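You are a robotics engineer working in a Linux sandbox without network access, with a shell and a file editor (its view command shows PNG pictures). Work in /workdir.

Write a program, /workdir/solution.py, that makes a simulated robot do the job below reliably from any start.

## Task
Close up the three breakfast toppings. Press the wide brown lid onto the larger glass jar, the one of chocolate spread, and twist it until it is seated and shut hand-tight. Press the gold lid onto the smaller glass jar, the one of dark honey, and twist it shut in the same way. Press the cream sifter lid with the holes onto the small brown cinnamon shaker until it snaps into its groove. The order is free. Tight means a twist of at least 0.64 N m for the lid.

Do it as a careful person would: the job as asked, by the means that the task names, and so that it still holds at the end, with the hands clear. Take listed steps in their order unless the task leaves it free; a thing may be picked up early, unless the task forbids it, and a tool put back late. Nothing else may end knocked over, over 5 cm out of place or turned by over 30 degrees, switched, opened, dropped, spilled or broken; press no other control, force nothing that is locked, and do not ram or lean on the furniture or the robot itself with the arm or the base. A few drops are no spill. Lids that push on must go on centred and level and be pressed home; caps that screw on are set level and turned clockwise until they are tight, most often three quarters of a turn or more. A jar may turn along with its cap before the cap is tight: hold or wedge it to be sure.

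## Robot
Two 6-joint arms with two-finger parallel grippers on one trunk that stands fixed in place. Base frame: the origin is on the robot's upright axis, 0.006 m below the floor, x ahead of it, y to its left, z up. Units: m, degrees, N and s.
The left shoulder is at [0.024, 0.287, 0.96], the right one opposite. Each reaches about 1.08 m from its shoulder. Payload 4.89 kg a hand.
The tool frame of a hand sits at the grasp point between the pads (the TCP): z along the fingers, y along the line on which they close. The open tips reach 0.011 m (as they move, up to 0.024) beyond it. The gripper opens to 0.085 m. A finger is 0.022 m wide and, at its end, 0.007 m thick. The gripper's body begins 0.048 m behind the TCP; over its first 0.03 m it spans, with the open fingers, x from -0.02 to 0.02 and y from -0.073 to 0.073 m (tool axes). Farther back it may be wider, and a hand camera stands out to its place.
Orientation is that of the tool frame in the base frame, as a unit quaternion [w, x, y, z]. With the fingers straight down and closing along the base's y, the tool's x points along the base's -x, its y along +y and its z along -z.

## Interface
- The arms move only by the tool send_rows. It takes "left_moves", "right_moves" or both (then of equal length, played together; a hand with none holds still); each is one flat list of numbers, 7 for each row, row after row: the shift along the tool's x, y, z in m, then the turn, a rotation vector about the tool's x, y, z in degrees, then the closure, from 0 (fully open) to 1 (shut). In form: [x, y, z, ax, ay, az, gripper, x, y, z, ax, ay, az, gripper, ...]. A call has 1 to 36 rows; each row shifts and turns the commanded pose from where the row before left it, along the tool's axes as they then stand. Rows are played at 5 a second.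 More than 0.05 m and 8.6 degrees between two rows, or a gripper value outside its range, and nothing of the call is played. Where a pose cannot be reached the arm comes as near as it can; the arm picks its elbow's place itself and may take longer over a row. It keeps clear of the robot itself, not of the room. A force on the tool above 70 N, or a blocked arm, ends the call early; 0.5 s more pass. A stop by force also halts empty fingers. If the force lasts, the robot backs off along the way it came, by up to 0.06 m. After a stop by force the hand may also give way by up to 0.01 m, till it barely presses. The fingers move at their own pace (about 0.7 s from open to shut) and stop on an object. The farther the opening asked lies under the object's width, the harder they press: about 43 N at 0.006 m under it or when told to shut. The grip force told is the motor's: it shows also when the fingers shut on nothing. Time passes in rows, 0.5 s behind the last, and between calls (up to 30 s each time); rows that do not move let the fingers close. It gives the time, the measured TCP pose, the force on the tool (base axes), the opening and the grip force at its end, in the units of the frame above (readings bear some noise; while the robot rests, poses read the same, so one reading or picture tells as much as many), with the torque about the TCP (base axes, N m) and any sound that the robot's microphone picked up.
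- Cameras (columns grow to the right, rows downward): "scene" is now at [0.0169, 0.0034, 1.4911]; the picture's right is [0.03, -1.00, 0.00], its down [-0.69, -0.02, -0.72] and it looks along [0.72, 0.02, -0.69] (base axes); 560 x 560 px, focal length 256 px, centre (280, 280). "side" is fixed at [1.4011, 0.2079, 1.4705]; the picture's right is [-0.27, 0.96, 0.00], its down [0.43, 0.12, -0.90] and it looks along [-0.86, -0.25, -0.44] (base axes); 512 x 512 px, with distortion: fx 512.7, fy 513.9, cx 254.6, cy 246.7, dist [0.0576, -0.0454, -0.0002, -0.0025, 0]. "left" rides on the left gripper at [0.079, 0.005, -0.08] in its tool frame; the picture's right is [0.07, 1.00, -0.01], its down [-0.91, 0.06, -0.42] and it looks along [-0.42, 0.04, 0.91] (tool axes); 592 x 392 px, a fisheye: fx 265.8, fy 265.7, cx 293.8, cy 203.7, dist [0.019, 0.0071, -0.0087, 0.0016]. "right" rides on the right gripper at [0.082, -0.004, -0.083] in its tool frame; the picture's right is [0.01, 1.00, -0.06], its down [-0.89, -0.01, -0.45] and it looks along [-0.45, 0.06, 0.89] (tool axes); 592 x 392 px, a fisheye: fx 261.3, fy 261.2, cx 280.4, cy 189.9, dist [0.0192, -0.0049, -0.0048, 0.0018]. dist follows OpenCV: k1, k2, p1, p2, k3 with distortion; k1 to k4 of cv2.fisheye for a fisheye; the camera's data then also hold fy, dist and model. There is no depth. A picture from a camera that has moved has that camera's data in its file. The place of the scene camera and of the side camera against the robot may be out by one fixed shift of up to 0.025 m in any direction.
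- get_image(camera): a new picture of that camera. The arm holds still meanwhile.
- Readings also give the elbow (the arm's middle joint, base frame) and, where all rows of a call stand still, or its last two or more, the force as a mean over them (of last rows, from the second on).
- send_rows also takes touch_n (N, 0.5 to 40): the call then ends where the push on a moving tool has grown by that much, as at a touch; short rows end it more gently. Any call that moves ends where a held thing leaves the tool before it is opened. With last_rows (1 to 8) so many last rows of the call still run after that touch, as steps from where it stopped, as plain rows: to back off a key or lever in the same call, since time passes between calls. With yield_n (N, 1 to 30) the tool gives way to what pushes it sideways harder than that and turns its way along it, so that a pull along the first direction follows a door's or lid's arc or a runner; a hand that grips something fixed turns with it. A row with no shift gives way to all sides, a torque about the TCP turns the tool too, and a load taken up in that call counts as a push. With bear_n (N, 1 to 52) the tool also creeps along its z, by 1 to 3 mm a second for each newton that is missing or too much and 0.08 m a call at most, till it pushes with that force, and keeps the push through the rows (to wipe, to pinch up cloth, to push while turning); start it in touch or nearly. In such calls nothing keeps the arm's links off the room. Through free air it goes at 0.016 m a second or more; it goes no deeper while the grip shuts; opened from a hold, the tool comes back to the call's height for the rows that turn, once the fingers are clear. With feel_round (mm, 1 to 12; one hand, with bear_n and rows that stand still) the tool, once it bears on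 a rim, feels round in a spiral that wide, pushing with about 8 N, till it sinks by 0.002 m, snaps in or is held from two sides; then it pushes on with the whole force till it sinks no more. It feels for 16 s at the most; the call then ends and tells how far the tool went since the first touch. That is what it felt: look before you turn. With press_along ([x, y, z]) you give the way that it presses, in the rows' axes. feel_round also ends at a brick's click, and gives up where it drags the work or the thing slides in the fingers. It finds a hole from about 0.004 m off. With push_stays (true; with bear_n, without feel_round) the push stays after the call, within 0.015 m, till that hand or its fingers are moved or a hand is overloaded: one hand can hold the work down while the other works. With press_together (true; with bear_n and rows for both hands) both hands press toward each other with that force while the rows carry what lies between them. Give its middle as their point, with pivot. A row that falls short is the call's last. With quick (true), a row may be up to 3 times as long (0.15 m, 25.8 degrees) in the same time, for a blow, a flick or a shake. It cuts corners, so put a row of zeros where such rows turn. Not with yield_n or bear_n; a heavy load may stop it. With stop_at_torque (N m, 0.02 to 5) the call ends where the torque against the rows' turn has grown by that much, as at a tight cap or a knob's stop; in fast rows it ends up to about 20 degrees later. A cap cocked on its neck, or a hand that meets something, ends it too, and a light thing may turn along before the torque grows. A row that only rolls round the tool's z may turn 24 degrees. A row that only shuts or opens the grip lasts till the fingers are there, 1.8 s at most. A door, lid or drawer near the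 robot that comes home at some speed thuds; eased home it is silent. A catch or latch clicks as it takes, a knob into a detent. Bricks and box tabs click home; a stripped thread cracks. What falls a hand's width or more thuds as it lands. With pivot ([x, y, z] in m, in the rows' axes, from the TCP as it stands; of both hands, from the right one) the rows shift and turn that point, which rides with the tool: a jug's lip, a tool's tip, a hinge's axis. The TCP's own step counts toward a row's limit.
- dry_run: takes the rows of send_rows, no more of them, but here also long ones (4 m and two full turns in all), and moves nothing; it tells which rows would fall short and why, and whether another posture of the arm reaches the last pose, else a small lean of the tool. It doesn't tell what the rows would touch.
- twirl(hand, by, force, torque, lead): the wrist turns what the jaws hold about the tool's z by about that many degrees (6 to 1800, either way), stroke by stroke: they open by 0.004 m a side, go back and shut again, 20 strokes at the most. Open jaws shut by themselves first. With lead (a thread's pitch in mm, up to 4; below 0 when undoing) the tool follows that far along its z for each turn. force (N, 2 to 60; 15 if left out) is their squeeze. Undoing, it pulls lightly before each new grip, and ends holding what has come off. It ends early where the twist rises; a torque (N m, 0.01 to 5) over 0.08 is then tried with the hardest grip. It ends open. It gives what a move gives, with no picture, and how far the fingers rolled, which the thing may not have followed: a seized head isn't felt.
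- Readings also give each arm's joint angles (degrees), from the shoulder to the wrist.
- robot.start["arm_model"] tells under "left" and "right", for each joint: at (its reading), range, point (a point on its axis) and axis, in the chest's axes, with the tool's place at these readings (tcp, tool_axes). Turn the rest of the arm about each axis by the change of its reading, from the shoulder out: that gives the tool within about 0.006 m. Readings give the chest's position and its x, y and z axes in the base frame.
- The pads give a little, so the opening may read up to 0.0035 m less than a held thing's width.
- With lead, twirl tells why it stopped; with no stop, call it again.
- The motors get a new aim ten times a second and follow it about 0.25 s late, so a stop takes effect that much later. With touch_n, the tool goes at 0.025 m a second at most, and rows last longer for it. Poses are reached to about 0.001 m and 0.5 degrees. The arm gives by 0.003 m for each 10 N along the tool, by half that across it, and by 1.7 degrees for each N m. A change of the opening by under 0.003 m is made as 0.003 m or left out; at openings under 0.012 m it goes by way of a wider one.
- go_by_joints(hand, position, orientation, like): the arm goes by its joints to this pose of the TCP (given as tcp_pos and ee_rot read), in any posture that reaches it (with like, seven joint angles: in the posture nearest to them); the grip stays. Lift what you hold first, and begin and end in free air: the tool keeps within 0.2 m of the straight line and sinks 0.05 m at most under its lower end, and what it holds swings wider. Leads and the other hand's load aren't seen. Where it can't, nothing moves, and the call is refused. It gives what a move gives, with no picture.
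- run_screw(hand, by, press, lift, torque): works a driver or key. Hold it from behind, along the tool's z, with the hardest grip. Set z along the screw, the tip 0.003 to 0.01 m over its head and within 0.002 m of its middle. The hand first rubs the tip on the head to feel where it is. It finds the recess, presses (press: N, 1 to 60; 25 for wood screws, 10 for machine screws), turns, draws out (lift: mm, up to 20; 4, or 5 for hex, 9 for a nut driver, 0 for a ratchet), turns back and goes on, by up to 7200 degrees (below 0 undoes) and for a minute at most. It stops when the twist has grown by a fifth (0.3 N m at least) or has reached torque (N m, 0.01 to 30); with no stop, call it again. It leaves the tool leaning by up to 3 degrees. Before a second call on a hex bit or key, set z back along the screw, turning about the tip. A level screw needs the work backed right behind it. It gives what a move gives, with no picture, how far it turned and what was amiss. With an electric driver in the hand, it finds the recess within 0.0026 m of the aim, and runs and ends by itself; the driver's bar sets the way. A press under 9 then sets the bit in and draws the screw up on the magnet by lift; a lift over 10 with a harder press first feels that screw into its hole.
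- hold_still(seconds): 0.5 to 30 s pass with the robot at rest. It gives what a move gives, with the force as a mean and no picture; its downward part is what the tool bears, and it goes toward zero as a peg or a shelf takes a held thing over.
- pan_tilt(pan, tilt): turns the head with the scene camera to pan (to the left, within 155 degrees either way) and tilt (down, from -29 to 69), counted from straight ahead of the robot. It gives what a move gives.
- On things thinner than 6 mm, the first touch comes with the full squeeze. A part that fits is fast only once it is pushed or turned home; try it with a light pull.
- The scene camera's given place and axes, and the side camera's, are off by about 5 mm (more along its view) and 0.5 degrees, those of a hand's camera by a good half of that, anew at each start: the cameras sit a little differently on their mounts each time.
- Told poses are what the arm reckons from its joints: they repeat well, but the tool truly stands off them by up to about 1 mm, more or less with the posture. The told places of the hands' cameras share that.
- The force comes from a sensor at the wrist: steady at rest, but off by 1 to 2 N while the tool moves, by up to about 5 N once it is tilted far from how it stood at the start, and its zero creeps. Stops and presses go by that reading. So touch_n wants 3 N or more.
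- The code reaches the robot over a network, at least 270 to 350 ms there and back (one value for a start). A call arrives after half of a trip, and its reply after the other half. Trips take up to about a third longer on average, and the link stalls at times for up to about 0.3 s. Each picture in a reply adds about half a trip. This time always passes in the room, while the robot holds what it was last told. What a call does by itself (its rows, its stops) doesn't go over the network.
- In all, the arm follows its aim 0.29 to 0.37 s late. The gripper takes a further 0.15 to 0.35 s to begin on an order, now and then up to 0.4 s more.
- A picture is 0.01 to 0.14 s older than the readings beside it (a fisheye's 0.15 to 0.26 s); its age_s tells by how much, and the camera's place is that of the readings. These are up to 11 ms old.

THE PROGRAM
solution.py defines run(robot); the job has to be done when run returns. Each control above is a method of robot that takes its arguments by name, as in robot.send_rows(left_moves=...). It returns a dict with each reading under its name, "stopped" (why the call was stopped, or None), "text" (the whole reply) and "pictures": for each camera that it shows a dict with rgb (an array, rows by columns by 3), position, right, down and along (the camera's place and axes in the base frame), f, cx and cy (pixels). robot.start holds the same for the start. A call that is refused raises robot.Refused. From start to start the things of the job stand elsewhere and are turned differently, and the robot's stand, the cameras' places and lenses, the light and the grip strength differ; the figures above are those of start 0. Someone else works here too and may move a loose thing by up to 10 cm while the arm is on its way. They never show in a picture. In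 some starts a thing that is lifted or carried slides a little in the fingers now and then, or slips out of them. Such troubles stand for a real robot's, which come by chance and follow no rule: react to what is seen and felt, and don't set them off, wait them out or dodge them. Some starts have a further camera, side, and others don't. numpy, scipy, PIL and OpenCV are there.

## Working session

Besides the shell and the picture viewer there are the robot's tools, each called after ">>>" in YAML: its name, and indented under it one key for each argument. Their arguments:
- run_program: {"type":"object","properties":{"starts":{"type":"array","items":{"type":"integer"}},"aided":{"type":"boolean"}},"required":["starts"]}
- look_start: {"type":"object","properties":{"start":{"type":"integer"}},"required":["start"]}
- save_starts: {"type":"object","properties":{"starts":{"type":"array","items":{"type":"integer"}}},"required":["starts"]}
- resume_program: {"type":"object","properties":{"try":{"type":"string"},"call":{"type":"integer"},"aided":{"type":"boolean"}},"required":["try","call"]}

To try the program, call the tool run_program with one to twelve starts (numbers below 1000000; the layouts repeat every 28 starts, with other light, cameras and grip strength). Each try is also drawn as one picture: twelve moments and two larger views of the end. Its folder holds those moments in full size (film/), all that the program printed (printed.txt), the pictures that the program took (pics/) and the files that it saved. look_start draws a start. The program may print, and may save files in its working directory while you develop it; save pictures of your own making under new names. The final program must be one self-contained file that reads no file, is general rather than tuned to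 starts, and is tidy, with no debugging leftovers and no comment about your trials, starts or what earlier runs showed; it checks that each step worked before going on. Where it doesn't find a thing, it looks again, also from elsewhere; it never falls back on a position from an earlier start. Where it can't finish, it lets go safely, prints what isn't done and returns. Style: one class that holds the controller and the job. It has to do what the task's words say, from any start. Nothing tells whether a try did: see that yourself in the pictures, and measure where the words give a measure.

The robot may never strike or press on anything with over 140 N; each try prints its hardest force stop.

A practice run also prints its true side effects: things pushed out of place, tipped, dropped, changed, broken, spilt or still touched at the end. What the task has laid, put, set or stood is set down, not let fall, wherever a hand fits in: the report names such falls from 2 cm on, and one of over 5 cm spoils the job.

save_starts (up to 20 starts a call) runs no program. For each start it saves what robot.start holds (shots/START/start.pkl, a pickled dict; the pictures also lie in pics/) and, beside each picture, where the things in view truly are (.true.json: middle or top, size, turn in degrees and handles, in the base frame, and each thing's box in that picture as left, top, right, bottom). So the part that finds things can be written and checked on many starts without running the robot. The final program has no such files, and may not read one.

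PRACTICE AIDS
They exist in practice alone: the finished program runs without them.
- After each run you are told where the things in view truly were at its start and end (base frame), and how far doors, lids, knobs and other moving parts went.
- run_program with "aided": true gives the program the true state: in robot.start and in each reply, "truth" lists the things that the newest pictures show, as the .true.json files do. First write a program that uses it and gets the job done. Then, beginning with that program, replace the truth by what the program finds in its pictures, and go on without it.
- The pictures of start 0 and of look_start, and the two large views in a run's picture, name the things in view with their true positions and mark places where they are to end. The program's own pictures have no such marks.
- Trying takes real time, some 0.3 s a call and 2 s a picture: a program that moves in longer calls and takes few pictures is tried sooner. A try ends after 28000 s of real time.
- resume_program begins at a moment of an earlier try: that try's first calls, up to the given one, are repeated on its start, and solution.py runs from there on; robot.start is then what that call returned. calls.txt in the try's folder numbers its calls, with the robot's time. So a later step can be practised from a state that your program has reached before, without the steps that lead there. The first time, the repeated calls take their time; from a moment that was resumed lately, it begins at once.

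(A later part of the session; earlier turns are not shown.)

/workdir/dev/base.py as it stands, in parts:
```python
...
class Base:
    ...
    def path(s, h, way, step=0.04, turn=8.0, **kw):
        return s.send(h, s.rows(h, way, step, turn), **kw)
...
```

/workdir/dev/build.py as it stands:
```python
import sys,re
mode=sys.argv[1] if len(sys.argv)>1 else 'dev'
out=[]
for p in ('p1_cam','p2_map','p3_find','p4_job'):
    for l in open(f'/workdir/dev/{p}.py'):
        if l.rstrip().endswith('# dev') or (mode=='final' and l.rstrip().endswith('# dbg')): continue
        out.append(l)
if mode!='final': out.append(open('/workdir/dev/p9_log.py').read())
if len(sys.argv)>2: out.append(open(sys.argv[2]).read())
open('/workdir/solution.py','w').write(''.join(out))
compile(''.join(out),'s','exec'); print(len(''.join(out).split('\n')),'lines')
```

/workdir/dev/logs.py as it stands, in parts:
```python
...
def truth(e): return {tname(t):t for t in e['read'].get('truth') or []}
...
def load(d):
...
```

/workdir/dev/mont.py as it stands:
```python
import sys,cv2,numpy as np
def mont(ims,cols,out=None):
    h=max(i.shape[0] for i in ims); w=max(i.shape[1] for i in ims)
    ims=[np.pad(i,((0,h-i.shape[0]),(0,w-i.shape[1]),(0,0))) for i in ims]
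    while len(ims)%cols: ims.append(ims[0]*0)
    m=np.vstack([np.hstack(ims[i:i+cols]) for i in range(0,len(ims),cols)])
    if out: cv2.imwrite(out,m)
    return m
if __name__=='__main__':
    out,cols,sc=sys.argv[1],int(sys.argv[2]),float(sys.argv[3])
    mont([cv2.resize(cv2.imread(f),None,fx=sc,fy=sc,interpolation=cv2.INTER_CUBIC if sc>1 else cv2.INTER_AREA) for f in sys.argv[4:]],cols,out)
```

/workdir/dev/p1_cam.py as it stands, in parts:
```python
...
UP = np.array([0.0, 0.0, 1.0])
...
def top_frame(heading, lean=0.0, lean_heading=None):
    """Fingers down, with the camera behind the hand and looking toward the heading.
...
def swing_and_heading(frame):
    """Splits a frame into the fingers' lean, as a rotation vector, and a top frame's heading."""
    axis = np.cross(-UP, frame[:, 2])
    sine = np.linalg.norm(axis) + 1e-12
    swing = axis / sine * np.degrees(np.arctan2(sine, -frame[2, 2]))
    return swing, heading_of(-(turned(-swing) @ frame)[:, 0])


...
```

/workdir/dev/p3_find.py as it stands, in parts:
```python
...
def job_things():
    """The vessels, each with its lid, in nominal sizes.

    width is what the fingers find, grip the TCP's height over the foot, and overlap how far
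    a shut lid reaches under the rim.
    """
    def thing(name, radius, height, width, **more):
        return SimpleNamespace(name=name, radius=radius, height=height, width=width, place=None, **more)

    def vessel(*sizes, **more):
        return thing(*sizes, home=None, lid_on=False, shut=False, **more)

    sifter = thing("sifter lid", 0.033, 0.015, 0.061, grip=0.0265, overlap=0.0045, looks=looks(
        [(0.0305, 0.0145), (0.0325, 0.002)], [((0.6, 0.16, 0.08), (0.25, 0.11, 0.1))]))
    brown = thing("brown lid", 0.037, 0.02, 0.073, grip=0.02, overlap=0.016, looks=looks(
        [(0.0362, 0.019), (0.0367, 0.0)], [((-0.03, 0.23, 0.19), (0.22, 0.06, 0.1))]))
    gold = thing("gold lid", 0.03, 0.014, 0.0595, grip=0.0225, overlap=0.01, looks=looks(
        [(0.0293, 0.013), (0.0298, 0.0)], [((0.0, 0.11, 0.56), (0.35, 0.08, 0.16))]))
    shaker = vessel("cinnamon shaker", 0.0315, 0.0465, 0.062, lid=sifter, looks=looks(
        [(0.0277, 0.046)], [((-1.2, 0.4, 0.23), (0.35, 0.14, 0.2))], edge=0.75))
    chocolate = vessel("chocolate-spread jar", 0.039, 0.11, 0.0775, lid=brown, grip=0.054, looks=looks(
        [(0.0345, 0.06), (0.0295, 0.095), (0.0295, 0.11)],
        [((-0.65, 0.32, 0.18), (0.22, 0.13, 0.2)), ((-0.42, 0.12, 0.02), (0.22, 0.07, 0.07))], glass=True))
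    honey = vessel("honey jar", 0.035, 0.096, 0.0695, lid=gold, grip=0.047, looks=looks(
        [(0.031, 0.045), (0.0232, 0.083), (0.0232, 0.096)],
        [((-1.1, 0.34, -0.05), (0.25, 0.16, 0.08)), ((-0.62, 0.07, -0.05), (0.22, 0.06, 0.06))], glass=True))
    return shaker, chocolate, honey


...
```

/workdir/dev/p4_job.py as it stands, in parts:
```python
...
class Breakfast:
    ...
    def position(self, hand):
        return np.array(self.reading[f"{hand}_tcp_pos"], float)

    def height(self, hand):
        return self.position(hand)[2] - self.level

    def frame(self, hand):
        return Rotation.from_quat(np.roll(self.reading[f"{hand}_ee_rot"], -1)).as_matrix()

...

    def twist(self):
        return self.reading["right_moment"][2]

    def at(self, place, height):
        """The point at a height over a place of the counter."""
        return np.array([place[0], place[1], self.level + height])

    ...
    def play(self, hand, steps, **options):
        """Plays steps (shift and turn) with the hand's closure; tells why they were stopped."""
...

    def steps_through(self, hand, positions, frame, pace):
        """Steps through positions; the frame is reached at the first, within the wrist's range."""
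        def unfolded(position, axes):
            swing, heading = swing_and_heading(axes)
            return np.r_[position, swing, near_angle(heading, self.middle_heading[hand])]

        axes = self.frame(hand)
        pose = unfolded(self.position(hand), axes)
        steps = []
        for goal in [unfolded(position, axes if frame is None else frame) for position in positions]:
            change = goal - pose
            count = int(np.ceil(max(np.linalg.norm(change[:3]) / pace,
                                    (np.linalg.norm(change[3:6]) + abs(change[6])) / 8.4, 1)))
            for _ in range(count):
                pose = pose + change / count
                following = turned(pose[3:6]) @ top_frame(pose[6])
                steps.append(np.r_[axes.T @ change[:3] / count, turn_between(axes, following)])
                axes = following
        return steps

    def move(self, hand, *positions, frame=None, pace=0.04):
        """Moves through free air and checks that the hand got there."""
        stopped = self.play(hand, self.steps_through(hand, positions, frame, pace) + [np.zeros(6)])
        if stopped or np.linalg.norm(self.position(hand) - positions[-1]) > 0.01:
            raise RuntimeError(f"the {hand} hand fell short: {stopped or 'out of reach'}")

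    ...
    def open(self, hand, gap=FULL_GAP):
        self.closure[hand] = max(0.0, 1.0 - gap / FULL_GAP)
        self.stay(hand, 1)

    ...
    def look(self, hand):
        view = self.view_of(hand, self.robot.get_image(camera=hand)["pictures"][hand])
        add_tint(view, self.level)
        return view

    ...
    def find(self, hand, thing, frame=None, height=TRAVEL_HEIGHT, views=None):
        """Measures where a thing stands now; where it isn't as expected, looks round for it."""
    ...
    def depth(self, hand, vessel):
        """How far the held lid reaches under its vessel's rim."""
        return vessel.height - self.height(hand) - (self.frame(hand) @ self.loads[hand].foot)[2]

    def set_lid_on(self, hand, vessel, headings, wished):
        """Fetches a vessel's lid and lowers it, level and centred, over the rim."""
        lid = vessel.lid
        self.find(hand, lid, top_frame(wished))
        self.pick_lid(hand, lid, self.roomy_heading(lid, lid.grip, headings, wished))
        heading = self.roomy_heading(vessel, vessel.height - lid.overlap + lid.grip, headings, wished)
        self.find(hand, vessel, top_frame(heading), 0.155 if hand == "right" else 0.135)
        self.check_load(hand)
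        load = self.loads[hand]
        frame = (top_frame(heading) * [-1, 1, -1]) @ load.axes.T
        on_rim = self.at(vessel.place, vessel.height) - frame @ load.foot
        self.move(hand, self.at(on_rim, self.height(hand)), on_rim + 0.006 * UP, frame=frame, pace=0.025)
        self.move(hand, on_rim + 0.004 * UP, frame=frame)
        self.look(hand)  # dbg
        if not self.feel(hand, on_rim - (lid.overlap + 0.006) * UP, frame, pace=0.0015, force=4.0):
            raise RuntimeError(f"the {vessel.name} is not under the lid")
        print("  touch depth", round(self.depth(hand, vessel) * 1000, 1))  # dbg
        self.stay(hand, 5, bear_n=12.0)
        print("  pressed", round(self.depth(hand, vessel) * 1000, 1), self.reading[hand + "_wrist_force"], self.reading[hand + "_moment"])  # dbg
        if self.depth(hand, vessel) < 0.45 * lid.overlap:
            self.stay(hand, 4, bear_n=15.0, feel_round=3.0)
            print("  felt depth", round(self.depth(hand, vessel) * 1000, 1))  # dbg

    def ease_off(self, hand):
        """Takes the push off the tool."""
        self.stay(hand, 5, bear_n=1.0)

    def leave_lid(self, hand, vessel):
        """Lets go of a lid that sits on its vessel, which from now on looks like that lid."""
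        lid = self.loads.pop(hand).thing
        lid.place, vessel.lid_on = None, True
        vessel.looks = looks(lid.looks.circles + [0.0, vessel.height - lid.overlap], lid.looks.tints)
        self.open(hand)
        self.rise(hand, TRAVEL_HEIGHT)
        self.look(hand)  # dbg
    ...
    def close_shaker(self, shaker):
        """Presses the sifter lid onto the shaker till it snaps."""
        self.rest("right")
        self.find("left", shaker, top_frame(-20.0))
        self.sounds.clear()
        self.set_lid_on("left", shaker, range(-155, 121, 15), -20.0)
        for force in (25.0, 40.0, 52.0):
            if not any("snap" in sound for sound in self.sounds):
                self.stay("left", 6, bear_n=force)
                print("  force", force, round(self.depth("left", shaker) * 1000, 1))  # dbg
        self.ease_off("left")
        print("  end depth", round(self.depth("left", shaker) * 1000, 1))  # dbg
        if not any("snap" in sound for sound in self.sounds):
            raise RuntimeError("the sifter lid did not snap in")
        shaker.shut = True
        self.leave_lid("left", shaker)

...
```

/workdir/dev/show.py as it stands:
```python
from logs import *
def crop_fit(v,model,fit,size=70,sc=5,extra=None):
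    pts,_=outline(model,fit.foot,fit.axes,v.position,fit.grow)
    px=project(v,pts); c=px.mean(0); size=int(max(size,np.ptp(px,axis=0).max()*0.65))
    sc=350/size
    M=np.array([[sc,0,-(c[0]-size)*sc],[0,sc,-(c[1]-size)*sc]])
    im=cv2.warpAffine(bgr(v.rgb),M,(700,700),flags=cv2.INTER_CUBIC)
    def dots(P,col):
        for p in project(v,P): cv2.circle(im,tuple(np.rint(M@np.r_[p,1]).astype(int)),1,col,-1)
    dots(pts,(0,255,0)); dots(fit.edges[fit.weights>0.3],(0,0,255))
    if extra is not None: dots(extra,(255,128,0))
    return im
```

```bash
cd /workdir/dev && python - <<'E'
from show import *
L=load('../runs/011_start28')
for e in L[60:]: 
    r=e['last']
    if e['name']=='get_image': print(e['i'],'look',{k[:5]:(v.round(3).tolist() if v is not None else None) for k,v in e['places'].items() if 'jar' in k or 'gold' in k},os.path.basename(e['file']))
    else: print(e['i'],'/'.join(e['where'][1:]),r['right_tcp_pos'],r['right_joint angles'][3],r['right_joint angles'][6],r['stopped'] or '')
E
```

```text
60 move [0.6603, -0.237, 0.9553] 92.3 34.8 
61 feel [0.6605, -0.2381, 0.9349] 93.9 34.5 
62 look {'gold ': [0.765, -0.31], 'choco': [0.908, -0.034], 'honey': [0.775, 0.034]} 082_right.png
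63 rise/move [0.6604, -0.2382, 1.0755] 80.0 34.4 
64 find/close_look/travel/move [0.832, -0.3492, 1.0701] 46.6 25.3 
65 look {'gold ': [0.765, -0.31], 'choco': [0.908, -0.034], 'honey': [0.775, 0.034]} 085_right.png
66 travel/rise/move [0.8326, -0.3491, 1.0758] 45.5 25.3 
67 travel/move [0.7644, -0.3067, 1.0755] 62.7 28.3 
68 move [0.7646, -0.308, 0.9483] 76.1 28.2 
69 feel [0.7642, -0.3068, 0.9386] 76.9 28.3 
70 look {'gold ': [0.765, -0.307], 'choco': [0.908, -0.034], 'honey': [0.775, 0.034]} 091_right.png
71 rise/move [0.7639, -0.3068, 1.0745] 62.4 28.3 
72 find/close_look/travel/move [0.5914, -0.2003, 1.0702] 90.2 -141.6 
73 look {'gold ': [0.765, -0.307], 'choco': [0.908, -0.034], 'honey': [0.775, 0.034]} 095_right.png
74 travel/move [0.6619, -0.2394, 1.0748] 80.0 -145.6 
75 move [0.66, -0.2385, 0.9549] 92.5 -145.5 
76 feel [0.662, -0.2382, 0.9357] 93.7 -145.5 
77 look {'gold ': [0.765, -0.307], 'choco': [0.908, -0.034], 'honey': [0.775, 0.034]} 100_right.png
78 rise/move [0.6613, -0.239, 1.0749] 80.1 -145.6 
79 find/close_look/travel/move [0.6964, -0.2698, 1.07] 76.1 -148.5 
80 look {'gold ': [0.765, -0.307], 'choco': [0.908, -0.034], 'honey': [0.775, 0.034]} 104_right.png
81 travel/rise/move [0.6966, -0.2694, 1.0753] 75.5 -148.5 
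82 travel/move [0.7643, -0.3086, 1.0751] 62.3 -151.8 
83 move [0.7659, -0.3074, 0.9487] 75.7 -151.7 
84 feel [0.765, -0.3073, 0.9376] 77.3 -151.9 
85 look {'gold ': [0.765, -0.308], 'choco': [0.908, -0.034], 'honey': [0.775, 0.034]} 109_right.png
86 rise/move [0.765, -0.3074, 1.0755] 62.7 -151.9 
87 find/trials/look_round/travel/move [0.5201, -0.3297, 1.1356] 96.3 -5.6 
88 look {'gold ': [0.765, -0.308], 'choco': [0.908, -0.034], 'honey': None} 113_right.png
89 find/trials/look_round/travel/move [0.6009, -0.0798, 1.1039] 74.2 70.2 
90 look {'gold ': [0.765, -0.308], 'choco': [0.908, -0.034], 'honey': None} 115_right.png
91 find/trials/look_round/travel/move [0.7587, -0.0003, 1.137] 38.4 6.1 
92 look {'gold ': [0.765, -0.308], 'choco': [0.908, -0.034], 'honey': None} 118_right.png
93 find/trials/look_round/travel/move [0.7202, -0.3196, 1.1051] 68.5 -72.7 
94 look {'gold ': [0.765, -0.308], 'choco': [0.908, -0.034], 'honey': None} 120_right.png
95 find/trials/look_round/travel/move [0.8295, -0.1995, 1.1239] 52.8 -129.4 
96 look {'gold ': [0.765, -0.308], 'choco': [0.908, -0.034], 'honey': None} 122_right.png
97 find/trials/look_round/travel/move [0.8492, 0.0001, 1.1259] 54.0 -145.6 
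98 look {'gold ': [0.765, -0.308], 'choco': [0.908, -0.034], 'honey': None} 125_right.png
99 find/close_look/travel/move [0.3714, -0.3962, 1.0706] 122.0 -171.0 
100 look {'gold ': [0.765, -0.308], 'choco': [0.908, -0.034], 'honey': None} 127_right.png
101 find/close_look/travel/move [0.3681, -0.4201, 1.0705] 122.3 -175.8 
102 rest/travel/move [0.5197, -0.4999, 1.1554] 93.9 -161.2 
```

```bash
cd /workdir/dev && python - <<'E'
s=open('p3_find.py').read()
s=s.replace("[(0.0305, 0.0145), (0.0325, 0.002)]","[(0.0295, 0.0142), (0.0333, 0.0015)]")
s=s.replace("[(0.0277, 0.046)]","[(0.028, 0.046)]")
open('p3_find.py','w').write(s)
s=open('p4_job.py').read()
a=s.index("        self.move(hand, self.at(on_rim, self.height(hand)), on_rim + 0.006 * UP")
b=s.index("    def ease_off")
s=s[:a]+'''        self.move(hand, self.at(on_rim, self.height(hand)), on_rim + 0.006 * UP, frame=frame, pace=0.025)
        self.look(hand)  # dbg
        if not self.nudge(hand, *[-0.0015 * UP] * 18, touch_n=4.0):
            raise RuntimeError(f"the {vessel.name} is not under the lid")
        print("  touch depth", round(self.depth(hand, vessel) * 1000, 1))  # dbg
        if self.depth(hand, vessel) < 0.45 * lid.overlap:
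            self.tap_in(hand, vessel)

    def tap_in(self, hand, vessel):
        """Taps a lid that sits on the rim and steps toward the contact, till it drops over the rim."""
        rim, step = self.height(hand), np.zeros(3)
        for _ in range(14):
            self.nudge(hand, (rim + 0.002 - self.height(hand) + 0.003 * step.any()) * UP, 0 * UP, step, 0 * UP)
            unloaded = self.moment(hand)
            self.nudge(hand, *[(rim - 0.003 - self.height(hand)) / 3 * UP] * 3, 0 * UP, 0 * UP)
            step = np.cross(UP, self.moment(hand) - unloaded)
            print("  tap", np.round(self.position(hand) * 1000, 1), np.round(step[:2], 2))  # dbg
            if self.height(hand) < rim - 0.0018 or self.heard("snap"):
                return
            step *= 0.0008 / (np.linalg.norm(step) + 1e-9)
        raise RuntimeError(f"the {vessel.lid.name} does not go over the rim")

'''+s[b:]
s=s.replace('''    def twist(self):
        return self.reading["right_moment"][2]
''','''    def moment(self, hand):
        return np.array(self.reading[f"{hand}_moment"], float)

    def twist(self):
        return self.moment("right")[2]

    def heard(self, word):
        return any(word in sound for sound in self.sounds)
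''')
s=s.replace('''    def steps_through(self''','''    def nudge(self, hand, *shifts, **options):
        """Plays small shifts that are given in the base's axes."""
        return self.play(hand, [np.r_[shift @ self.frame(hand), 0.0, 0.0, 0.0] for shift in shifts], **options)

    def steps_through(self''')
s=s.replace('''any("snap" in sound for sound in self.sounds)''','''self.heard("snap")''').replace('''        return self.heard("snap")\n''','XX')
s=s.replace('''        lid = vessel.lid
        self.find(hand, lid, top_frame(wished))''','''        lid = vessel.lid
        self.sounds.clear()
        self.find(hand, lid, top_frame(wished))''').replace('''        self.sounds.clear()
        self.set_lid_on("left"''','''        self.set_lid_on("left"''')
open('p4_job.py','w').write(s)
E
python prof.py sifter | grep mean; python build.py
```

```text
sifter above mean [-0.13  0.62  0.34  0.93]
sifter low mean [-0.4   0.74 -0.32  0.95]
1225 lines
```

>>> run_program:
  starts: [30,33]
  aided: true

```text
start 30: the program ran to its end; ended at 270 s after 126 calls; force stops 0; side effects: none; picture: runs/012_start30/film.png
truly, at the start (base frame, m): cinnamon shaker middle [0.475, 0.25, 0.933], turned 22.0 degrees; choc spread jar middle [0.742, -0.114, 0.965], turned -59.0 degrees; honey jar middle [0.851, -0.046, 0.958], turned -9.0 degrees; lid middle [0.633, -0.25, 0.92], turned 2.0 degrees; spoon middle [0.583, -0.085, 0.918], turned -1.0 degrees; breakfast bowl middle [0.521, 0.058, 0.943], turned 33.0 degrees; lid middle [0.781, -0.204, 0.917], turned 4.0 degrees
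truly, at the end (base frame, m): cinnamon shaker middle [0.475, 0.25, 0.933], turned 22.0 degrees; choc spread jar middle [0.744, -0.116, 0.965], turned -62.0 degrees; honey jar middle [0.876, -0.242, 0.958], turned -11.0 degrees; lid middle [0.781, -0.204, 0.917], turned 4.0 degrees; lid middle [0.744, -0.116, 1.013], turned 89.0 degrees; apple middle [0.912, -0.467, 0.943], turned 25.0 degrees; glass measuring jug middle [0.48, 0.477, 0.957], turned -47.0 degrees; canister lid middle [0.727, 0.535, 1.044], turned -18.0 degrees; eggshell middle [0.613, 0.398, 0.923], turned -30.0 degrees; sifter lid middle [0.475, 0.25, 0.959], turned -44.0 degrees; eggshell middle [0.654, 0.433, 0.932], turned 3.0 degrees; half-cup measure middle [0.663, 0.303, 0.926], turned -114.0 degrees; oats canister middle [0.727, 0.535, 0.969], turned -18.0 degrees; spoon middle [0.583, -0.085, 0.918], turned -1.0 degrees; blue-rimmed ramekin middle [0.803, 0.279, 0.941], turned 70.0 degrees; small plastic cup middle [0.758, 0.194, 0.928], turned -36.0 degrees
truly, parts that move: kitchen scale tare button slides from 0 (shut) to 2 (open) mm: -0 at the start, -0 to -0 on the way, -0 at the end; pantry cupboard drawer slides from 0 (shut) to 445 (open) mm: 0 at the start, 0 to 0 on the way, 0 at the end; top utensil unit drawer slides from 0 (shut) to 445 (open) mm: 0 at the start, 0 to 0 on the way, 0 at the end
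level 0.9094
  picked sifter lid [-0.6  0.3 26.4] -0.22 0.71
  load 0.49 0.67 [-0.7 -0.3  1.8] -3.7
  touch depth 3.9
  force 25.0 6.2
  end depth 5.4
  heading -65.0
  picked brown lid [-0.7  0.3 20.4] -0.57 0.7
  load 0.71 0.72 [-0.5  0.2  0.1] 0.2
  touch depth 13.2
  started 192 15.6 [1.1, 2.8, 14.1] [0.2, -0.02, 0.03]
  eased 15.4
  stroke 0 64 -0.05
   (85 1.09)  stroke 1 85 1.09
  carry [ 0.852 -0.047] [ 0.742 -0.307] 34
 line 1190, in run
    self.close_jar(jar)
    ~~~~~~~~~~~~~~^^^^^
  File "solution.py", line 1170, in close_jar
    heading = self.bring_to_work(jar)
  File "solution.py", line 1082, in bring_to_work
    self.carry_jar(jar, frame, way)
    ~~~~~~~~~~~~~~^^^^^^^^^^^^^^^^^
  File "solution.py", line 1060, in carry_jar
    self.move("right", *[self.at(place, grip + 0.006) for place in way[1:]], frame=frame, pace=0.015)
    ~~~~~~~~~^^^^^^^^^^^^^^^^^^^^^^^^^^^^^^^^^^^^^^^^^^^^^^^^^^^^^^^^^^^^^^^^^^^^^^^^^^^^^^^^^^^^^^^^
  File "solution.py", line 653, in move
    raise RuntimeError(f"the {hand} hand fell short: {stopped or 'out of reach'}")
RuntimeError: the right hand fell short: out of reach

start 33: the program ran to its end; ended at 297 s after 144 calls; force stops 0; side effects: honey/cap is still touched; picture: runs/012_start33/film.png
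truly, at the start (base frame, m): cinnamon shaker middle [0.522, 0.203, 0.937], turned 110.0 degrees; choc spread jar middle [0.735, -0.177, 0.969], turned -87.0 degrees; honey jar middle [0.879, -0.248, 0.962], turned -169.0 degrees; breakfast bowl middle [0.535, 0.027, 0.947], turned -32.0 degrees; sifter lid middle [0.53, 0.319, 0.921], turned -10.0 degrees; lid middle [0.561, -0.283, 0.924], turned -1.0 degrees; quarter-cup measure middle [0.652, 0.085, 0.925], turned 130.0 degrees; spoon middle [0.58, -0.089, 0.922], turned 8.0 degrees; eggshell middle [0.671, 0.321, 0.927], turned -52.0 degrees; half-cup measure middle [0.711, 0.221, 0.93], turned -150.0 degrees; small plastic cup middle [0.746, 0.123, 0.932], turned -7.0 degrees; glass measuring jug middle [0.593, 0.453, 0.961], turned 49.0 degrees; lid middle [0.703, -0.322, 0.921], turned -6.0 degrees; eggshell middle [0.716, 0.367, 0.934], turned -7.0 degrees
truly, at the end (base frame, m): cinnamon shaker middle [0.523, 0.203, 0.937], turned 110.0 degrees; choc spread jar middle [0.735, -0.179, 0.969], turned -91.0 degrees; honey jar middle [0.609, -0.339, 0.962], turned -170.0 degrees; lid middle [0.541, -0.296, 1.053], turned -6.0 degrees; lid middle [0.735, -0.179, 1.017], turned 85.0 degrees; spoon middle [0.58, -0.089, 0.922], turned 8.0 degrees; glass measuring jug middle [0.593, 0.453, 0.961], turned 49.0 degrees; sifter lid middle [0.523, 0.203, 0.963], turned 21.0 degrees; eggshell middle [0.671, 0.321, 0.927], turned -52.0 degrees; eggshell middle [0.716, 0.367, 0.934], turned -7.0 degrees; canister lid middle [0.819, 0.501, 1.048], turned -6.0 degrees; breakfast bowl middle [0.535, 0.027, 0.947], turned -32.0 degrees; half-cup measure middle [0.711, 0.221, 0.93], turned -150.0 degrees; oats canister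 middle [0.819, 0.501, 0.973], turned -6.0 degrees; apple middle [0.767, -0.584, 0.947], turned -21.0 degrees; pantry cupboard drawer middle [0.694, -0.066, 0.781], slid to 0.0 (shut 0.0, open 0.445)
truly, parts that move: kitchen scale tare button slides from 0 (shut) to 2 (open) mm: -0 at the start, -0 to -0 on the way, -0 at the end; pantry cupboard drawer slides from 0 (shut) to 445 (open) mm: 0 at the start, 0 to 0 on the way, 0 at the end; top utensil unit drawer slides from 0 (shut) to 445 (open) mm: 0 at the start, 0 to 0 on the way, 0 at the end
level 0.9135
  picked sifter lid [ 0.2  0.8 26.5] -0.23 0.63
  load 0.48 0.56 [ 0.8  0.3 -0.3] 0.6
  touch depth -0.2
  tap [521.5 203.1 986.5] [0.12 0.03]
  tap [522.3 203.  983.3] [-0.11  0.01]
  force 25.0 4.1
  end depth 4.0
  heading -15.0
  picked brown lid [-0.3  0.3 20.4] -0.33 0.71
  load 0.54 0.7 [-1.4  0.3  1. ] -1.4
  touch depth 14.1
  started 192 16.1 [1.9, 0.3, 14.7] [-0.41, 0.17, 0.04]
  eased 15.6
  stroke 0 46 0.01
   (83 1.11)  stroke 1 83 1.11
  carry [ 0.879 -0.249] [ 0.609 -0.339] 31
  heading -45.0
  picked gold lid [-0.4  0.6 22.2] 0.09 0.72
  load 0.5 0.64 [-2.1 -0.7  3.3] -4.9
t call last):
  File "solution.py", line 1222, in run
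    try: _run(L)
         ~~~~^^^
  File "solution.py", line 1195, in run
    Breakfast(robot).run()
    ~~~~~~~~~~~~~~~~~~~~^^
  File "solution.py", line 1190, in run
    self.close_jar(jar)
    ~~~~~~~~~~~~~~^^^^^
  File "solution.py", line 1173, in close_jar
    self.set_lid_on("right", jar, range(-30, 151, 15), 150.0)
    ~~~~~~~~~~~~~~~^^^^^^^^^^^^^^^^^^^^^^^^^^^^^^^^^^^^^^^^^^
  File "solution.py", line 932, in set_lid_on
    self.check_load(hand)
    ~~~~~~~~~~~~~~~^^^^^^
  File "solution.py", line 916, in check_load
    raise RuntimeError(f"the {load.thing.name} slid in the fingers")
RuntimeError: the gold lid slid in the fingers
```

View /workdir/runs/012_start30/film.png

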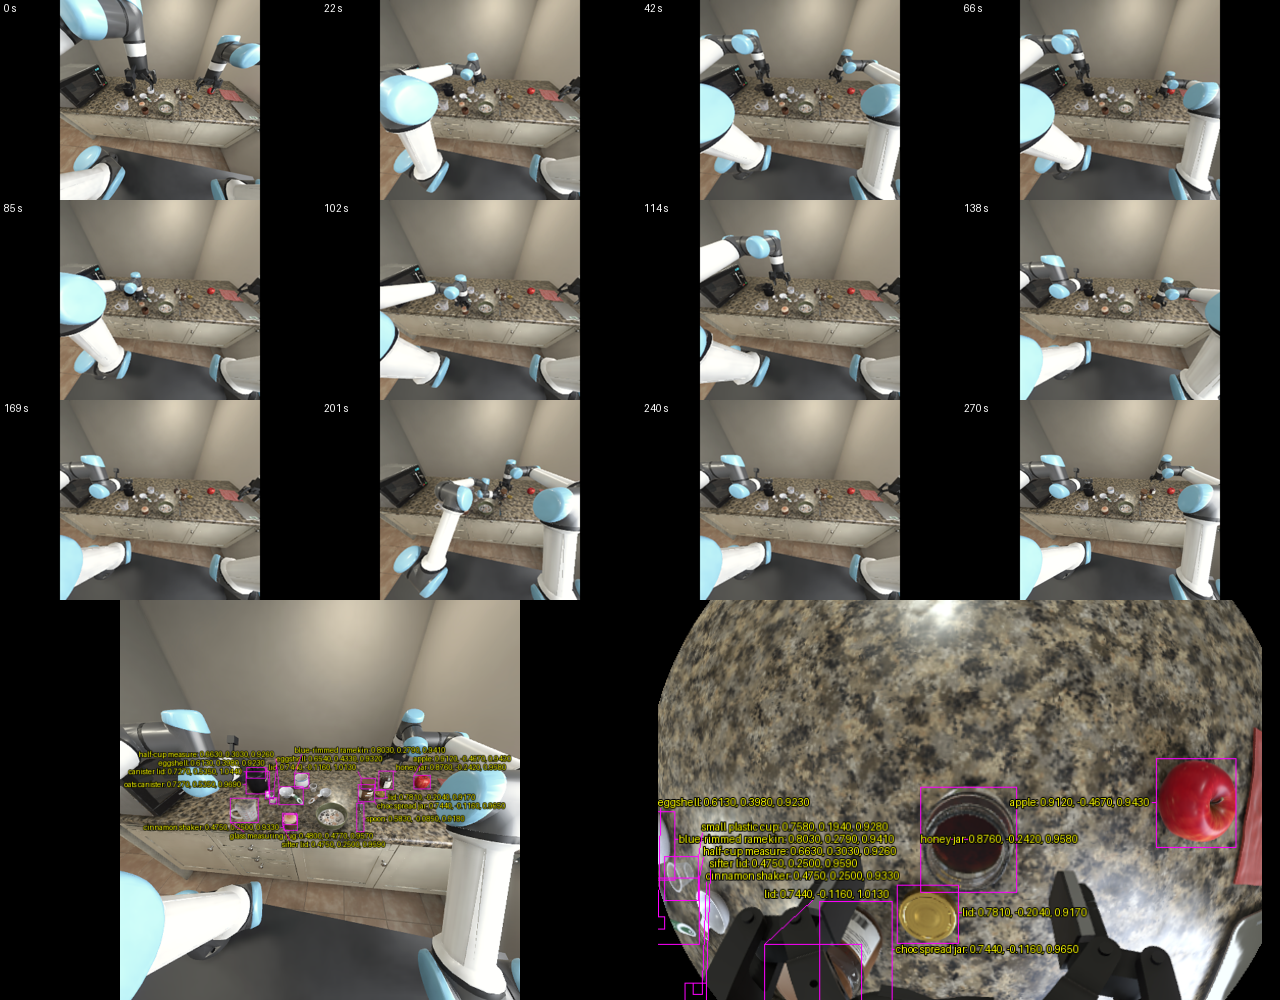

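```bash
cd /workdir/dev && cat > tail.py <<'E'
from logs import *
L=load(glob.glob('../runs/'+sys.argv[1])[0]); a,b=int(sys.argv[2]),int(sys.argv[3]); names=sys.argv[4:]
for e in L[a:b or None]:
    r=e['read']; T=truth(e)
    if e['name']=='get_image': print(e['i'],'look',e['where'][-2],os.path.basename(e.get('file',''))); continue
    h='left' if 'left_moves' in e['kw'] or e['kw'].get('hand')=='left' else 'right'
    R=Rotation.from_quat(np.roll(r[h+'_ee_rot'],-1)).as_matrix()
    c=lambda v,k=1,d=0:','.join(f'{x*k:.{d}f}' for x in v)
    print(e['i'],'/'.join(w for w in e['where'][-2:]),h[0].upper(),c(r[h+'_tcp_pos'],1000,1),'h%.0f'%swing_and_heading(R)[1],'F',c(r[h+'_wrist_force']),'M',c(r[h+'_moment'],1,2),'g%.1f'%(r[h+'_finger_gap']*1000),(r['stopped'] or '')[:30],r.get('heard',''),' '.join(f"{n}:{c(T[n]['centre'],1000)} y{T[n]['yaw']:.0f} t{T[n]['tilt']}" for n in names if n in T))
E
python tail.py 012_start30 108 0 honey; python tail.py 012_start30 73 106 choc brown; python - <<'E'
from logs import *
L=load('../runs/012_start30')
for e in L[-4:]: print(e['read'].get('right_joint angles'))
L=load('../runs/012_start33')
for e in L[-7:]: print(e['i'],e['last']['right_tcp_pos'],truth(e).get('gold'))
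E
```

```text
108 rise/move R 742.5,-114.6,1061.6 h127 F -0,-0,-0 M 0.01,-0.04,0.00 g85.1   honey:851,-46,958 y-9 t0
109 open/stay L 742.0,-113.0,964.9 h115 F -0,-0,-0 M -0.09,0.00,0.04 g85.1   honey:851,-46,958 y-9 t0
110 release_jar/move L 714.4,-54.7,981.5 h115 F -0,-0,-0 M -0.06,0.02,0.04 g85.1   honey:851,-46,958 y-9 t0
111 rise/move R 742.7,-114.7,1069.4 h127 F 0,0,-0 M 0.01,0.03,-0.01 g85.1   honey:851,-46,958 y-9 t0
112 travel/move R 519.2,-499.4,1149.4 h127 F 0,-0,-0 M 0.01,0.00,0.00 g85.1   honey:851,-46,958 y-9 t0
113 rise/move L 714.0,-54.4,1069.2 h115 F -0,-0,-1 M -0.14,-0.01,0.04 g85.1   honey:851,-46,958 y-9 t0
114 travel/move L 549.5,399.7,1210.8 h-175 F -1,2,-1 M -0.08,-0.14,-0.27 g85.1   honey:851,-46,958 y-9 t0
115 travel/move R 833.9,-34.2,1068.3 h165 F 0,1,-0 M -0.09,0.02,-0.05 g85.1   honey:851,-46,958 y-9 t0
116 look close_look 145_right.png
117 travel/move R 851.7,-47.0,1069.9 h180 F 0,0,-0 M -0.04,0.03,0.00 g85.1   honey:851,-46,958 y-9 t0
118 look confirm 147_right.png
119 carry_jar/move R 852.0,-46.0,1037.1 h-180 F 0,0,0 M -0.01,0.04,0.02 g85.1   honey:851,-46,958 y-9 t0
120 carry_jar/feel R 852.1,-45.8,983.1 h-180 F 0,-0,0 M 0.01,0.02,0.02 g85.1   honey:851,-46,958 y-9 t0
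121 shut/stay R 852.1,-45.8,983.2 h-180 F 0,0,0 M -0.07,0.11,0.00 g68.8   honey:851,-46,958 y-9 t0
122 look carry_jar 152_right.png
123 carry_jar/move R 852.5,-46.4,987.7 h-180 F 0,0,-4 M -0.01,-0.02,0.00 g68.8   honey:852,-47,962 y-9 t0
124 carry_jar/move R 875.8,-239.5,991.0 h179 F 0,0,-4 M -0.08,0.04,-0.01 g68.8   honey:875,-240,965 y-10 t0
125 open/stay R 875.9,-239.4,991.0 h179 F 0,0,-0 M -0.05,0.04,-0.01 g85.1   honey:876,-242,958 y-11 t0
126 rise/move R 875.7,-239.3,1069.4 h179 F 0,0,-1 M -0.05,0.03,-0.02 g85.1   honey:876,-242,958 y-11 t0
73 look close_look 094_right.png
74 set_lid_on/move R 742.7,-115.2,1046.2 h150 F -0,-0,-0 M 0.03,-0.09,0.04 g73.3   choc:742,-114,965 y-59 t0 brown:741,-114,1036 y1 t1
75 look set_lid_on 096_right.png
76 set_lid_on/nudge R 742.5,-114.8,1026.6 h150 F -0,1,1 M -0.14,-0.09,0.01 g73.3 stopped in row 16 (right hand)  choc:741,-114,965 y-59 t0 brown:741,-114,1016 y1 t0
77 close_jar/start_thread R 741.5,-114.2,1024.2 h-42 F 1,3,14 M 0.20,-0.02,0.03 g73.3   choc:743,-115,965 y-62 t0 brown:743,-115,1014 y170 t0
78 ease_off/stay R 741.5,-114.2,1024.4 h-42 F -0,0,3 M 0.16,-0.18,0.00 g73.3   choc:743,-116,965 y-62 t0 brown:743,-115,1014 y170 t0
79 open/stay R 741.1,-114.5,1023.5 h-42 F -0,0,0 M -0.02,-0.05,0.01 g85.1   choc:742,-117,965 y-62 t0 brown:742,-117,1014 y170 t0
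80 rise/move R 740.8,-114.7,1069.5 h-42 F -0,0,-0 M -0.05,-0.05,-0.01 g85.1   choc:742,-117,965 y-62 t0 brown:742,-117,1014 y170 t0
81 look leave_lid 103_right.png
82 travel/move R 520.0,-500.6,1147.3 h-0 F -0,-0,-0 M 0.06,0.00,0.01 g85.1   choc:742,-117,965 y-62 t0
83 travel/move L 713.0,-54.1,1100.0 h115 F 0,-0,-1 M -0.15,-0.02,-0.02 g85.1   choc:742,-117,965 y-62 t0 brown:742,-117,1014 y170 t0
84 hold_jar/move L 713.5,-52.8,1050.0 h115 F -0,-0,-0 M -0.06,0.00,0.07 g85.1   choc:742,-117,965 y-62 t0 brown:742,-117,1014 y170 t0
85 hold_jar/feel L 713.4,-53.8,981.2 h115 F -0,-0,0 M -0.01,0.04,0.01 g85.1   choc:742,-117,965 y-62 t0 brown:742,-117,1014 y170 t0
86 hold_jar/move R 713.2,-33.8,1130.4 h115 F -0,-0,-0 M 0.04,-0.09,0.00 g85.1   choc:742,-117,965 y-62 t0 brown:742,-117,1014 y170 t0
87 look confirm 111_right.png
88 hold_jar/move L 720.1,-66.9,977.3 h114 F -0,-0,-1 M -0.08,0.00,0.04 g85.1   choc:742,-117,965 y-62 t0 brown:742,-117,1014 y170 t0
89 hold_jar/feel L 741.7,-113.8,964.7 h115 F -0,-0,-0 M -0.08,0.01,0.06 g85.1   choc:742,-117,965 y-62 t0 brown:742,-117,1014 y170 t0
90 shut/stay L 741.5,-113.7,965.0 h115 F 0,-1,-1 M -0.21,0.02,0.08 g77.1   choc:743,-116,965 y-61 t0 brown:743,-116,1014 y171 t0
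91 look confirm 116_right.png
92 tighten/move R 743.9,-115.8,1059.4 h115 F -0,-0,0 M 0.04,-0.03,0.02 g85.1   choc:743,-117,965 y-61 t0 brown:743,-117,1014 y171 t0
93 tighten/feel R 743.7,-114.9,1024.7 h115 F -0,-0,-0 M 0.04,-0.05,0.00 g85.1   choc:743,-116,965 y-61 t0 brown:743,-117,1014 y171 t0
94 tighten/move R 743.7,-115.0,1024.2 h147 F -0,0,0 M -0.02,-0.03,0.01 g85.1   choc:743,-116,965 y-61 t0 brown:743,-116,1014 y171 t0
95 shut/stay R 743.4,-115.6,1025.2 h147 F -0,-3,2 M 0.03,-0.09,-0.02 g72.3   choc:744,-116,965 y-61 t0 brown:744,-116,1014 y171 t0
96 close_jar/tighten R 743.4,-116.0,1024.4 h83 F 4,-5,2 M -0.04,-0.07,-0.04 g72.3   choc:743,-116,965 y-61 t0 brown:743,-116,1013 y107 t0
97 close_jar/tighten R 743.5,-115.8,1024.2 h83 F -0,-2,4 M -0.07,-0.06,0.08 g72.0   choc:743,-116,965 y-61 t0 brown:743,-116,1013 y107 t0
98 open/stay R 743.5,-116.0,1024.2 h83 F -0,-0,0 M 0.00,-0.06,0.01 g84.8   choc:744,-117,965 y-61 t0 brown:744,-117,1014 y107 t0
99 look tighten 125_right.png
100 tighten/move R 743.1,-114.2,1021.7 h147 F -0,-0,-0 M 0.03,-0.10,0.00 g84.8   choc:744,-117,965 y-61 t0 brown:744,-117,1014 y107 t0
101 shut/stay R 742.8,-115.2,1022.8 h147 F 1,-4,-0 M -0.08,0.13,-0.07 g73.6   choc:744,-116,965 y-61 t0 brown:744,-116,1014 y107 t0
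102 close_jar/tighten R 742.4,-114.5,1022.6 h128 F -0,-0,1 M 0.00,0.07,0.08 g73.6 stopped in row 4 (right hand):  choc:743,-116,965 y-62 t0 brown:743,-116,1013 y89 t0
103 close_jar/tighten R 742.1,-114.4,1022.6 h126 F -2,-2,-0 M 0.25,0.20,1.09 g73.6   choc:743,-116,965 y-63 t0 brown:743,-116,1013 y87 t0
104 close_jar/tighten R 742.7,-114.3,1022.7 h128 F -1,-0,-5 M 0.07,0.01,0.37 g73.6   choc:744,-116,965 y-62 t0 brown:744,-116,1013 y88 t0
105 open/stay R 742.9,-114.5,1022.6 h128 F -0,-0,0 M 0.00,-0.02,-0.01 g85.1   choc:744,-116,965 y-62 t0 brown:744,-116,1013 y89 t0
[18.2, 46.9, 0.0, 53.1, 119.0, 96.3, -163.1]
[3.8, 39.6, 0.0, 65.6, 125.2, 91.9, -175.4]
[3.8, 39.7, 0.0, 65.6, 125.2, 91.9, -175.4]
[3.8, 37.5, 0.0, 57.5, 114.9, 91.9, -175.4]
138 [0.7014, -0.3211, 0.9623] {'name': 'lid', 'centre': [0.703, -0.322, 0.921], 'size': [0.06, 0.059, 0.014], 'yaw': -6.0, 'tilt': 0, 'foot_top_z': [0.914, 0.928]}
139 [0.7023, -0.322, 0.9356] {'name': 'lid', 'centre': [0.703, -0.322, 0.921], 'size': [0.06, 0.059, 0.014], 'yaw': -6.0, 'tilt': 0, 'foot_top_z': [0.914, 0.928]}
140 [0.7023, -0.3219, 0.9357] {'name': 'lid', 'centre': [0.703, -0.322, 0.921], 'size': [0.06, 0.059, 0.014], 'yaw': -6.0, 'tilt': 0, 'foot_top_z': [0.914, 0.928]}
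141 [0.7023, -0.3219, 0.9357] {'name': 'lid', 'centre': [0.703, -0.322, 0.921], 'size': [0.06, 0.059, 0.014], 'yaw': -6.0, 'tilt': 0, 'foot_top_z': [0.914, 0.928]}
142 [0.7028, -0.3218, 1.0694] {'name': 'lid', 'centre': [0.703, -0.322, 1.054], 'size': [0.06, 0.059, 0.014], 'yaw': -6.0, 'tilt': 0, 'foot_top_z': [1.047, 1.061]}
143 [0.5405, -0.2962, 1.0685] {'name': 'lid', 'centre': [0.541, -0.296, 1.053], 'size': [0.06, 0.059, 0.014], 'yaw': -6.0, 'tilt': 0, 'foot_top_z': [1.046, 1.06]}
144 [0.5405, -0.2962, 1.0685] {'name': 'lid', 'centre': [0.541, -0.296, 1.053], 'size': [0.06, 0.059, 0.014], 'yaw': -6.0, 'tilt': 0, 'foot_top_z': [1.046, 1.06]}
```

```bash
cd /workdir && python - <<'E'
import pickle
L=pickle.load(open('runs/012_start30/log.pkl','rb'))
print(L[102]['read']['stopped']); print(L[76]['read']['stopped']); print([k for k in L[102]['read']])
E
cat > solution.py <<'E'
import numpy as np
from scipy.spatial.transform import Rotation
def run(robot):
    def hd(r):
        R=Rotation.from_quat(np.roll(r['right_ee_rot'],-1)).as_matrix(); return np.degrees(np.arctan2(-R[1,0],-R[0,0]))
    h0=hd(robot.start)
    def go(a,n=1,**kw):
        r=robot.send_rows(right_moves=[0,0,0,0,0,a,1]*n,**kw)
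        T=[t for t in r['truth'] if abs(t['centre'][0]-.743)<.01 and abs(t['centre'][1]+.116)<.01]; T.sort(key=lambda t:t['name'])
        print('%.1f:%.2f[%d,%d]%s'%(h0-hd(r),r['right_moment'][2],T[0]['yaw'],T[1]['yaw']-T[0]['yaw'],r.get('heard','')),end=' '); return r['right_moment'][2]
    def upto(lim,s,n=25):
        for i in range(n):
            if go(s)*np.sign(s)>lim: break
        print()
    upto(0.9,1.5); upto(5,-1.5,10); upto(3.5,2.0,25); upto(5,-2.0,14)
E
```

```text
stopped in row 4 (right hand): the torque grew by the amount asked; the commanded pose is now the measured one
stopped in row 16 (right hand): the force on the tool changed by as much as was asked; the commanded pose now lies on the row's line, as far along as the tool got
['stopped', 'time', 'left_tcp_pos', 'left_ee_rot', 'left_wrist_force', 'left_moment', 'left_finger_gap', 'left_gripper_force', 'left_joint angles', 'left_elbow', 'right_tcp_pos', 'right_ee_rot', 'right_wrist_force', 'right_moment', 'right_finger_gap', 'right_gripper_force', 'right_joint angles', 'right_elbow', "right joints allow a turn about the tool's z of", 'chest position', 'chest axes', 'head pan, tilt', 'stopped in row 4 (right hand)', 'truth']
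```

>>> resume_program:
  try: "012_start30"
  call: 101
  aided: true

```text
start 30: the program ran to its end; ended at 278 s after 52 calls; force stops 0; side effects: choc spread is still touched; choc spread/cap is still touched; picture: runs/013_start30/film.png
truly, at the start (base frame, m): cinnamon shaker middle [0.475, 0.25, 0.933], turned 22.0 degrees; choc spread jar middle [0.742, -0.114, 0.965], turned -59.0 degrees; honey jar middle [0.851, -0.046, 0.958], turned -9.0 degrees; lid middle [0.633, -0.25, 0.92], turned 2.0 degrees; spoon middle [0.583, -0.085, 0.918], turned -1.0 degrees; breakfast bowl middle [0.521, 0.058, 0.943], turned 33.0 degrees; lid middle [0.781, -0.204, 0.917], turned 4.0 degrees
truly, at the end (base frame, m): cinnamon shaker middle [0.475, 0.25, 0.933], turned 22.0 degrees; choc spread jar middle [0.744, -0.116, 0.965], turned -61.0 degrees; honey jar middle [0.851, -0.046, 0.958], turned -9.0 degrees; lid middle [0.743, -0.117, 1.014], turned 103.0 degrees; lid middle [0.781, -0.204, 0.917], turned 4.0 degrees; spoon middle [0.583, -0.085, 0.918], turned -1.0 degrees; pantry cupboard drawer middle [0.706, 0.004, 0.777], slid to 0.0 (shut 0.0, open 0.445); quarter-cup measure middle [0.692, 0.143, 0.921], turned 135.0 degrees; breakfast bowl middle [0.521, 0.058, 0.943], turned 33.0 degrees; small plastic cup middle [0.758, 0.194, 0.928], turned -36.0 degrees; apple middle [0.912, -0.467, 0.943], turned 25.0 degrees; blue-rimmed ramekin middle [0.803, 0.279, 0.941], turned 70.0 degrees; half-cup measure middle [0.663, 0.303, 0.926], turned -114.0 degrees
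truly, parts that move: kitchen scale tare button slides from 0 (shut) to 2 (open) mm: -0 at the start, -0 to -0 on the way, -0 at the end; pantry cupboard drawer slides from 0 (shut) to 445 (open) mm: 0 at the start, 0 to 0 on the way, 0 at the end; top utensil unit drawer slides from 0 (shut) to 445 (open) mm: 0 at the start, 0 to 0 on the way, 0 at the end
0.9:0.06[-61,167] 2.5:0.08[-61,166] 3.7:0.09[-61,164] 5.5:0.10[-61,163] 7.0:0.13[-61,161] 8.4:0.15[-61,160] 10.0:0.17[-61,158] 11.3:0.19[-61,157] 12.8:0.17[-62,156] 14.5:0.19[-62,155] 15.8:0.20[-61,152] 17.5:0.19[-61,151] 18.6:0.30[-62,151] 19.4:0.73[-62,150] 20.2:1.12[-63,150] 
19.5:0.69[-62,150] 18.8:0.42[-62,151] 18.0:-0.06[-61,150] 17.0:-0.22[-61,152] 15.1:-0.16[-61,153] 13.9:-0.20[-61,155] 12.4:-0.21[-61,156] 10.7:-0.19[-61,158] 9.0:-0.18[-61,159] 7.8:-0.18[-61,161] 
8.8:0.17[-61,160] 10.9:0.17[-61,157] 12.7:0.19[-61,156] 15.1:0.19[-61,153] 17.1:0.19[-61,151] 18.6:0.35[-62,151] 19.7:0.87[-63,151] 20.8:1.34[-63,150] 22.1:1.90[-64,150] 23.0:2.25[-65,150] 24.1:2.75[-66,150] 25.3:3.27[-67,150] 26.5:3.74[-68,150] 
25.7:3.10[-67,150] 24.5:2.53[-66,150] 23.8:2.04[-65,150] 22.9:1.59[-64,150] 21.8:0.94[-63,150] 20.5:0.36[-62,150] 19.6:-0.13[-61,150] 18.0:-0.21[-61,152] 15.7:-0.20[-61,154] 13.8:-0.20[-61,156] 11.6:-0.18[-61,158] 9.9:-0.18[-61,160] 7.5:-0.19[-61,162] 5.8:-0.17[-61,164]
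```

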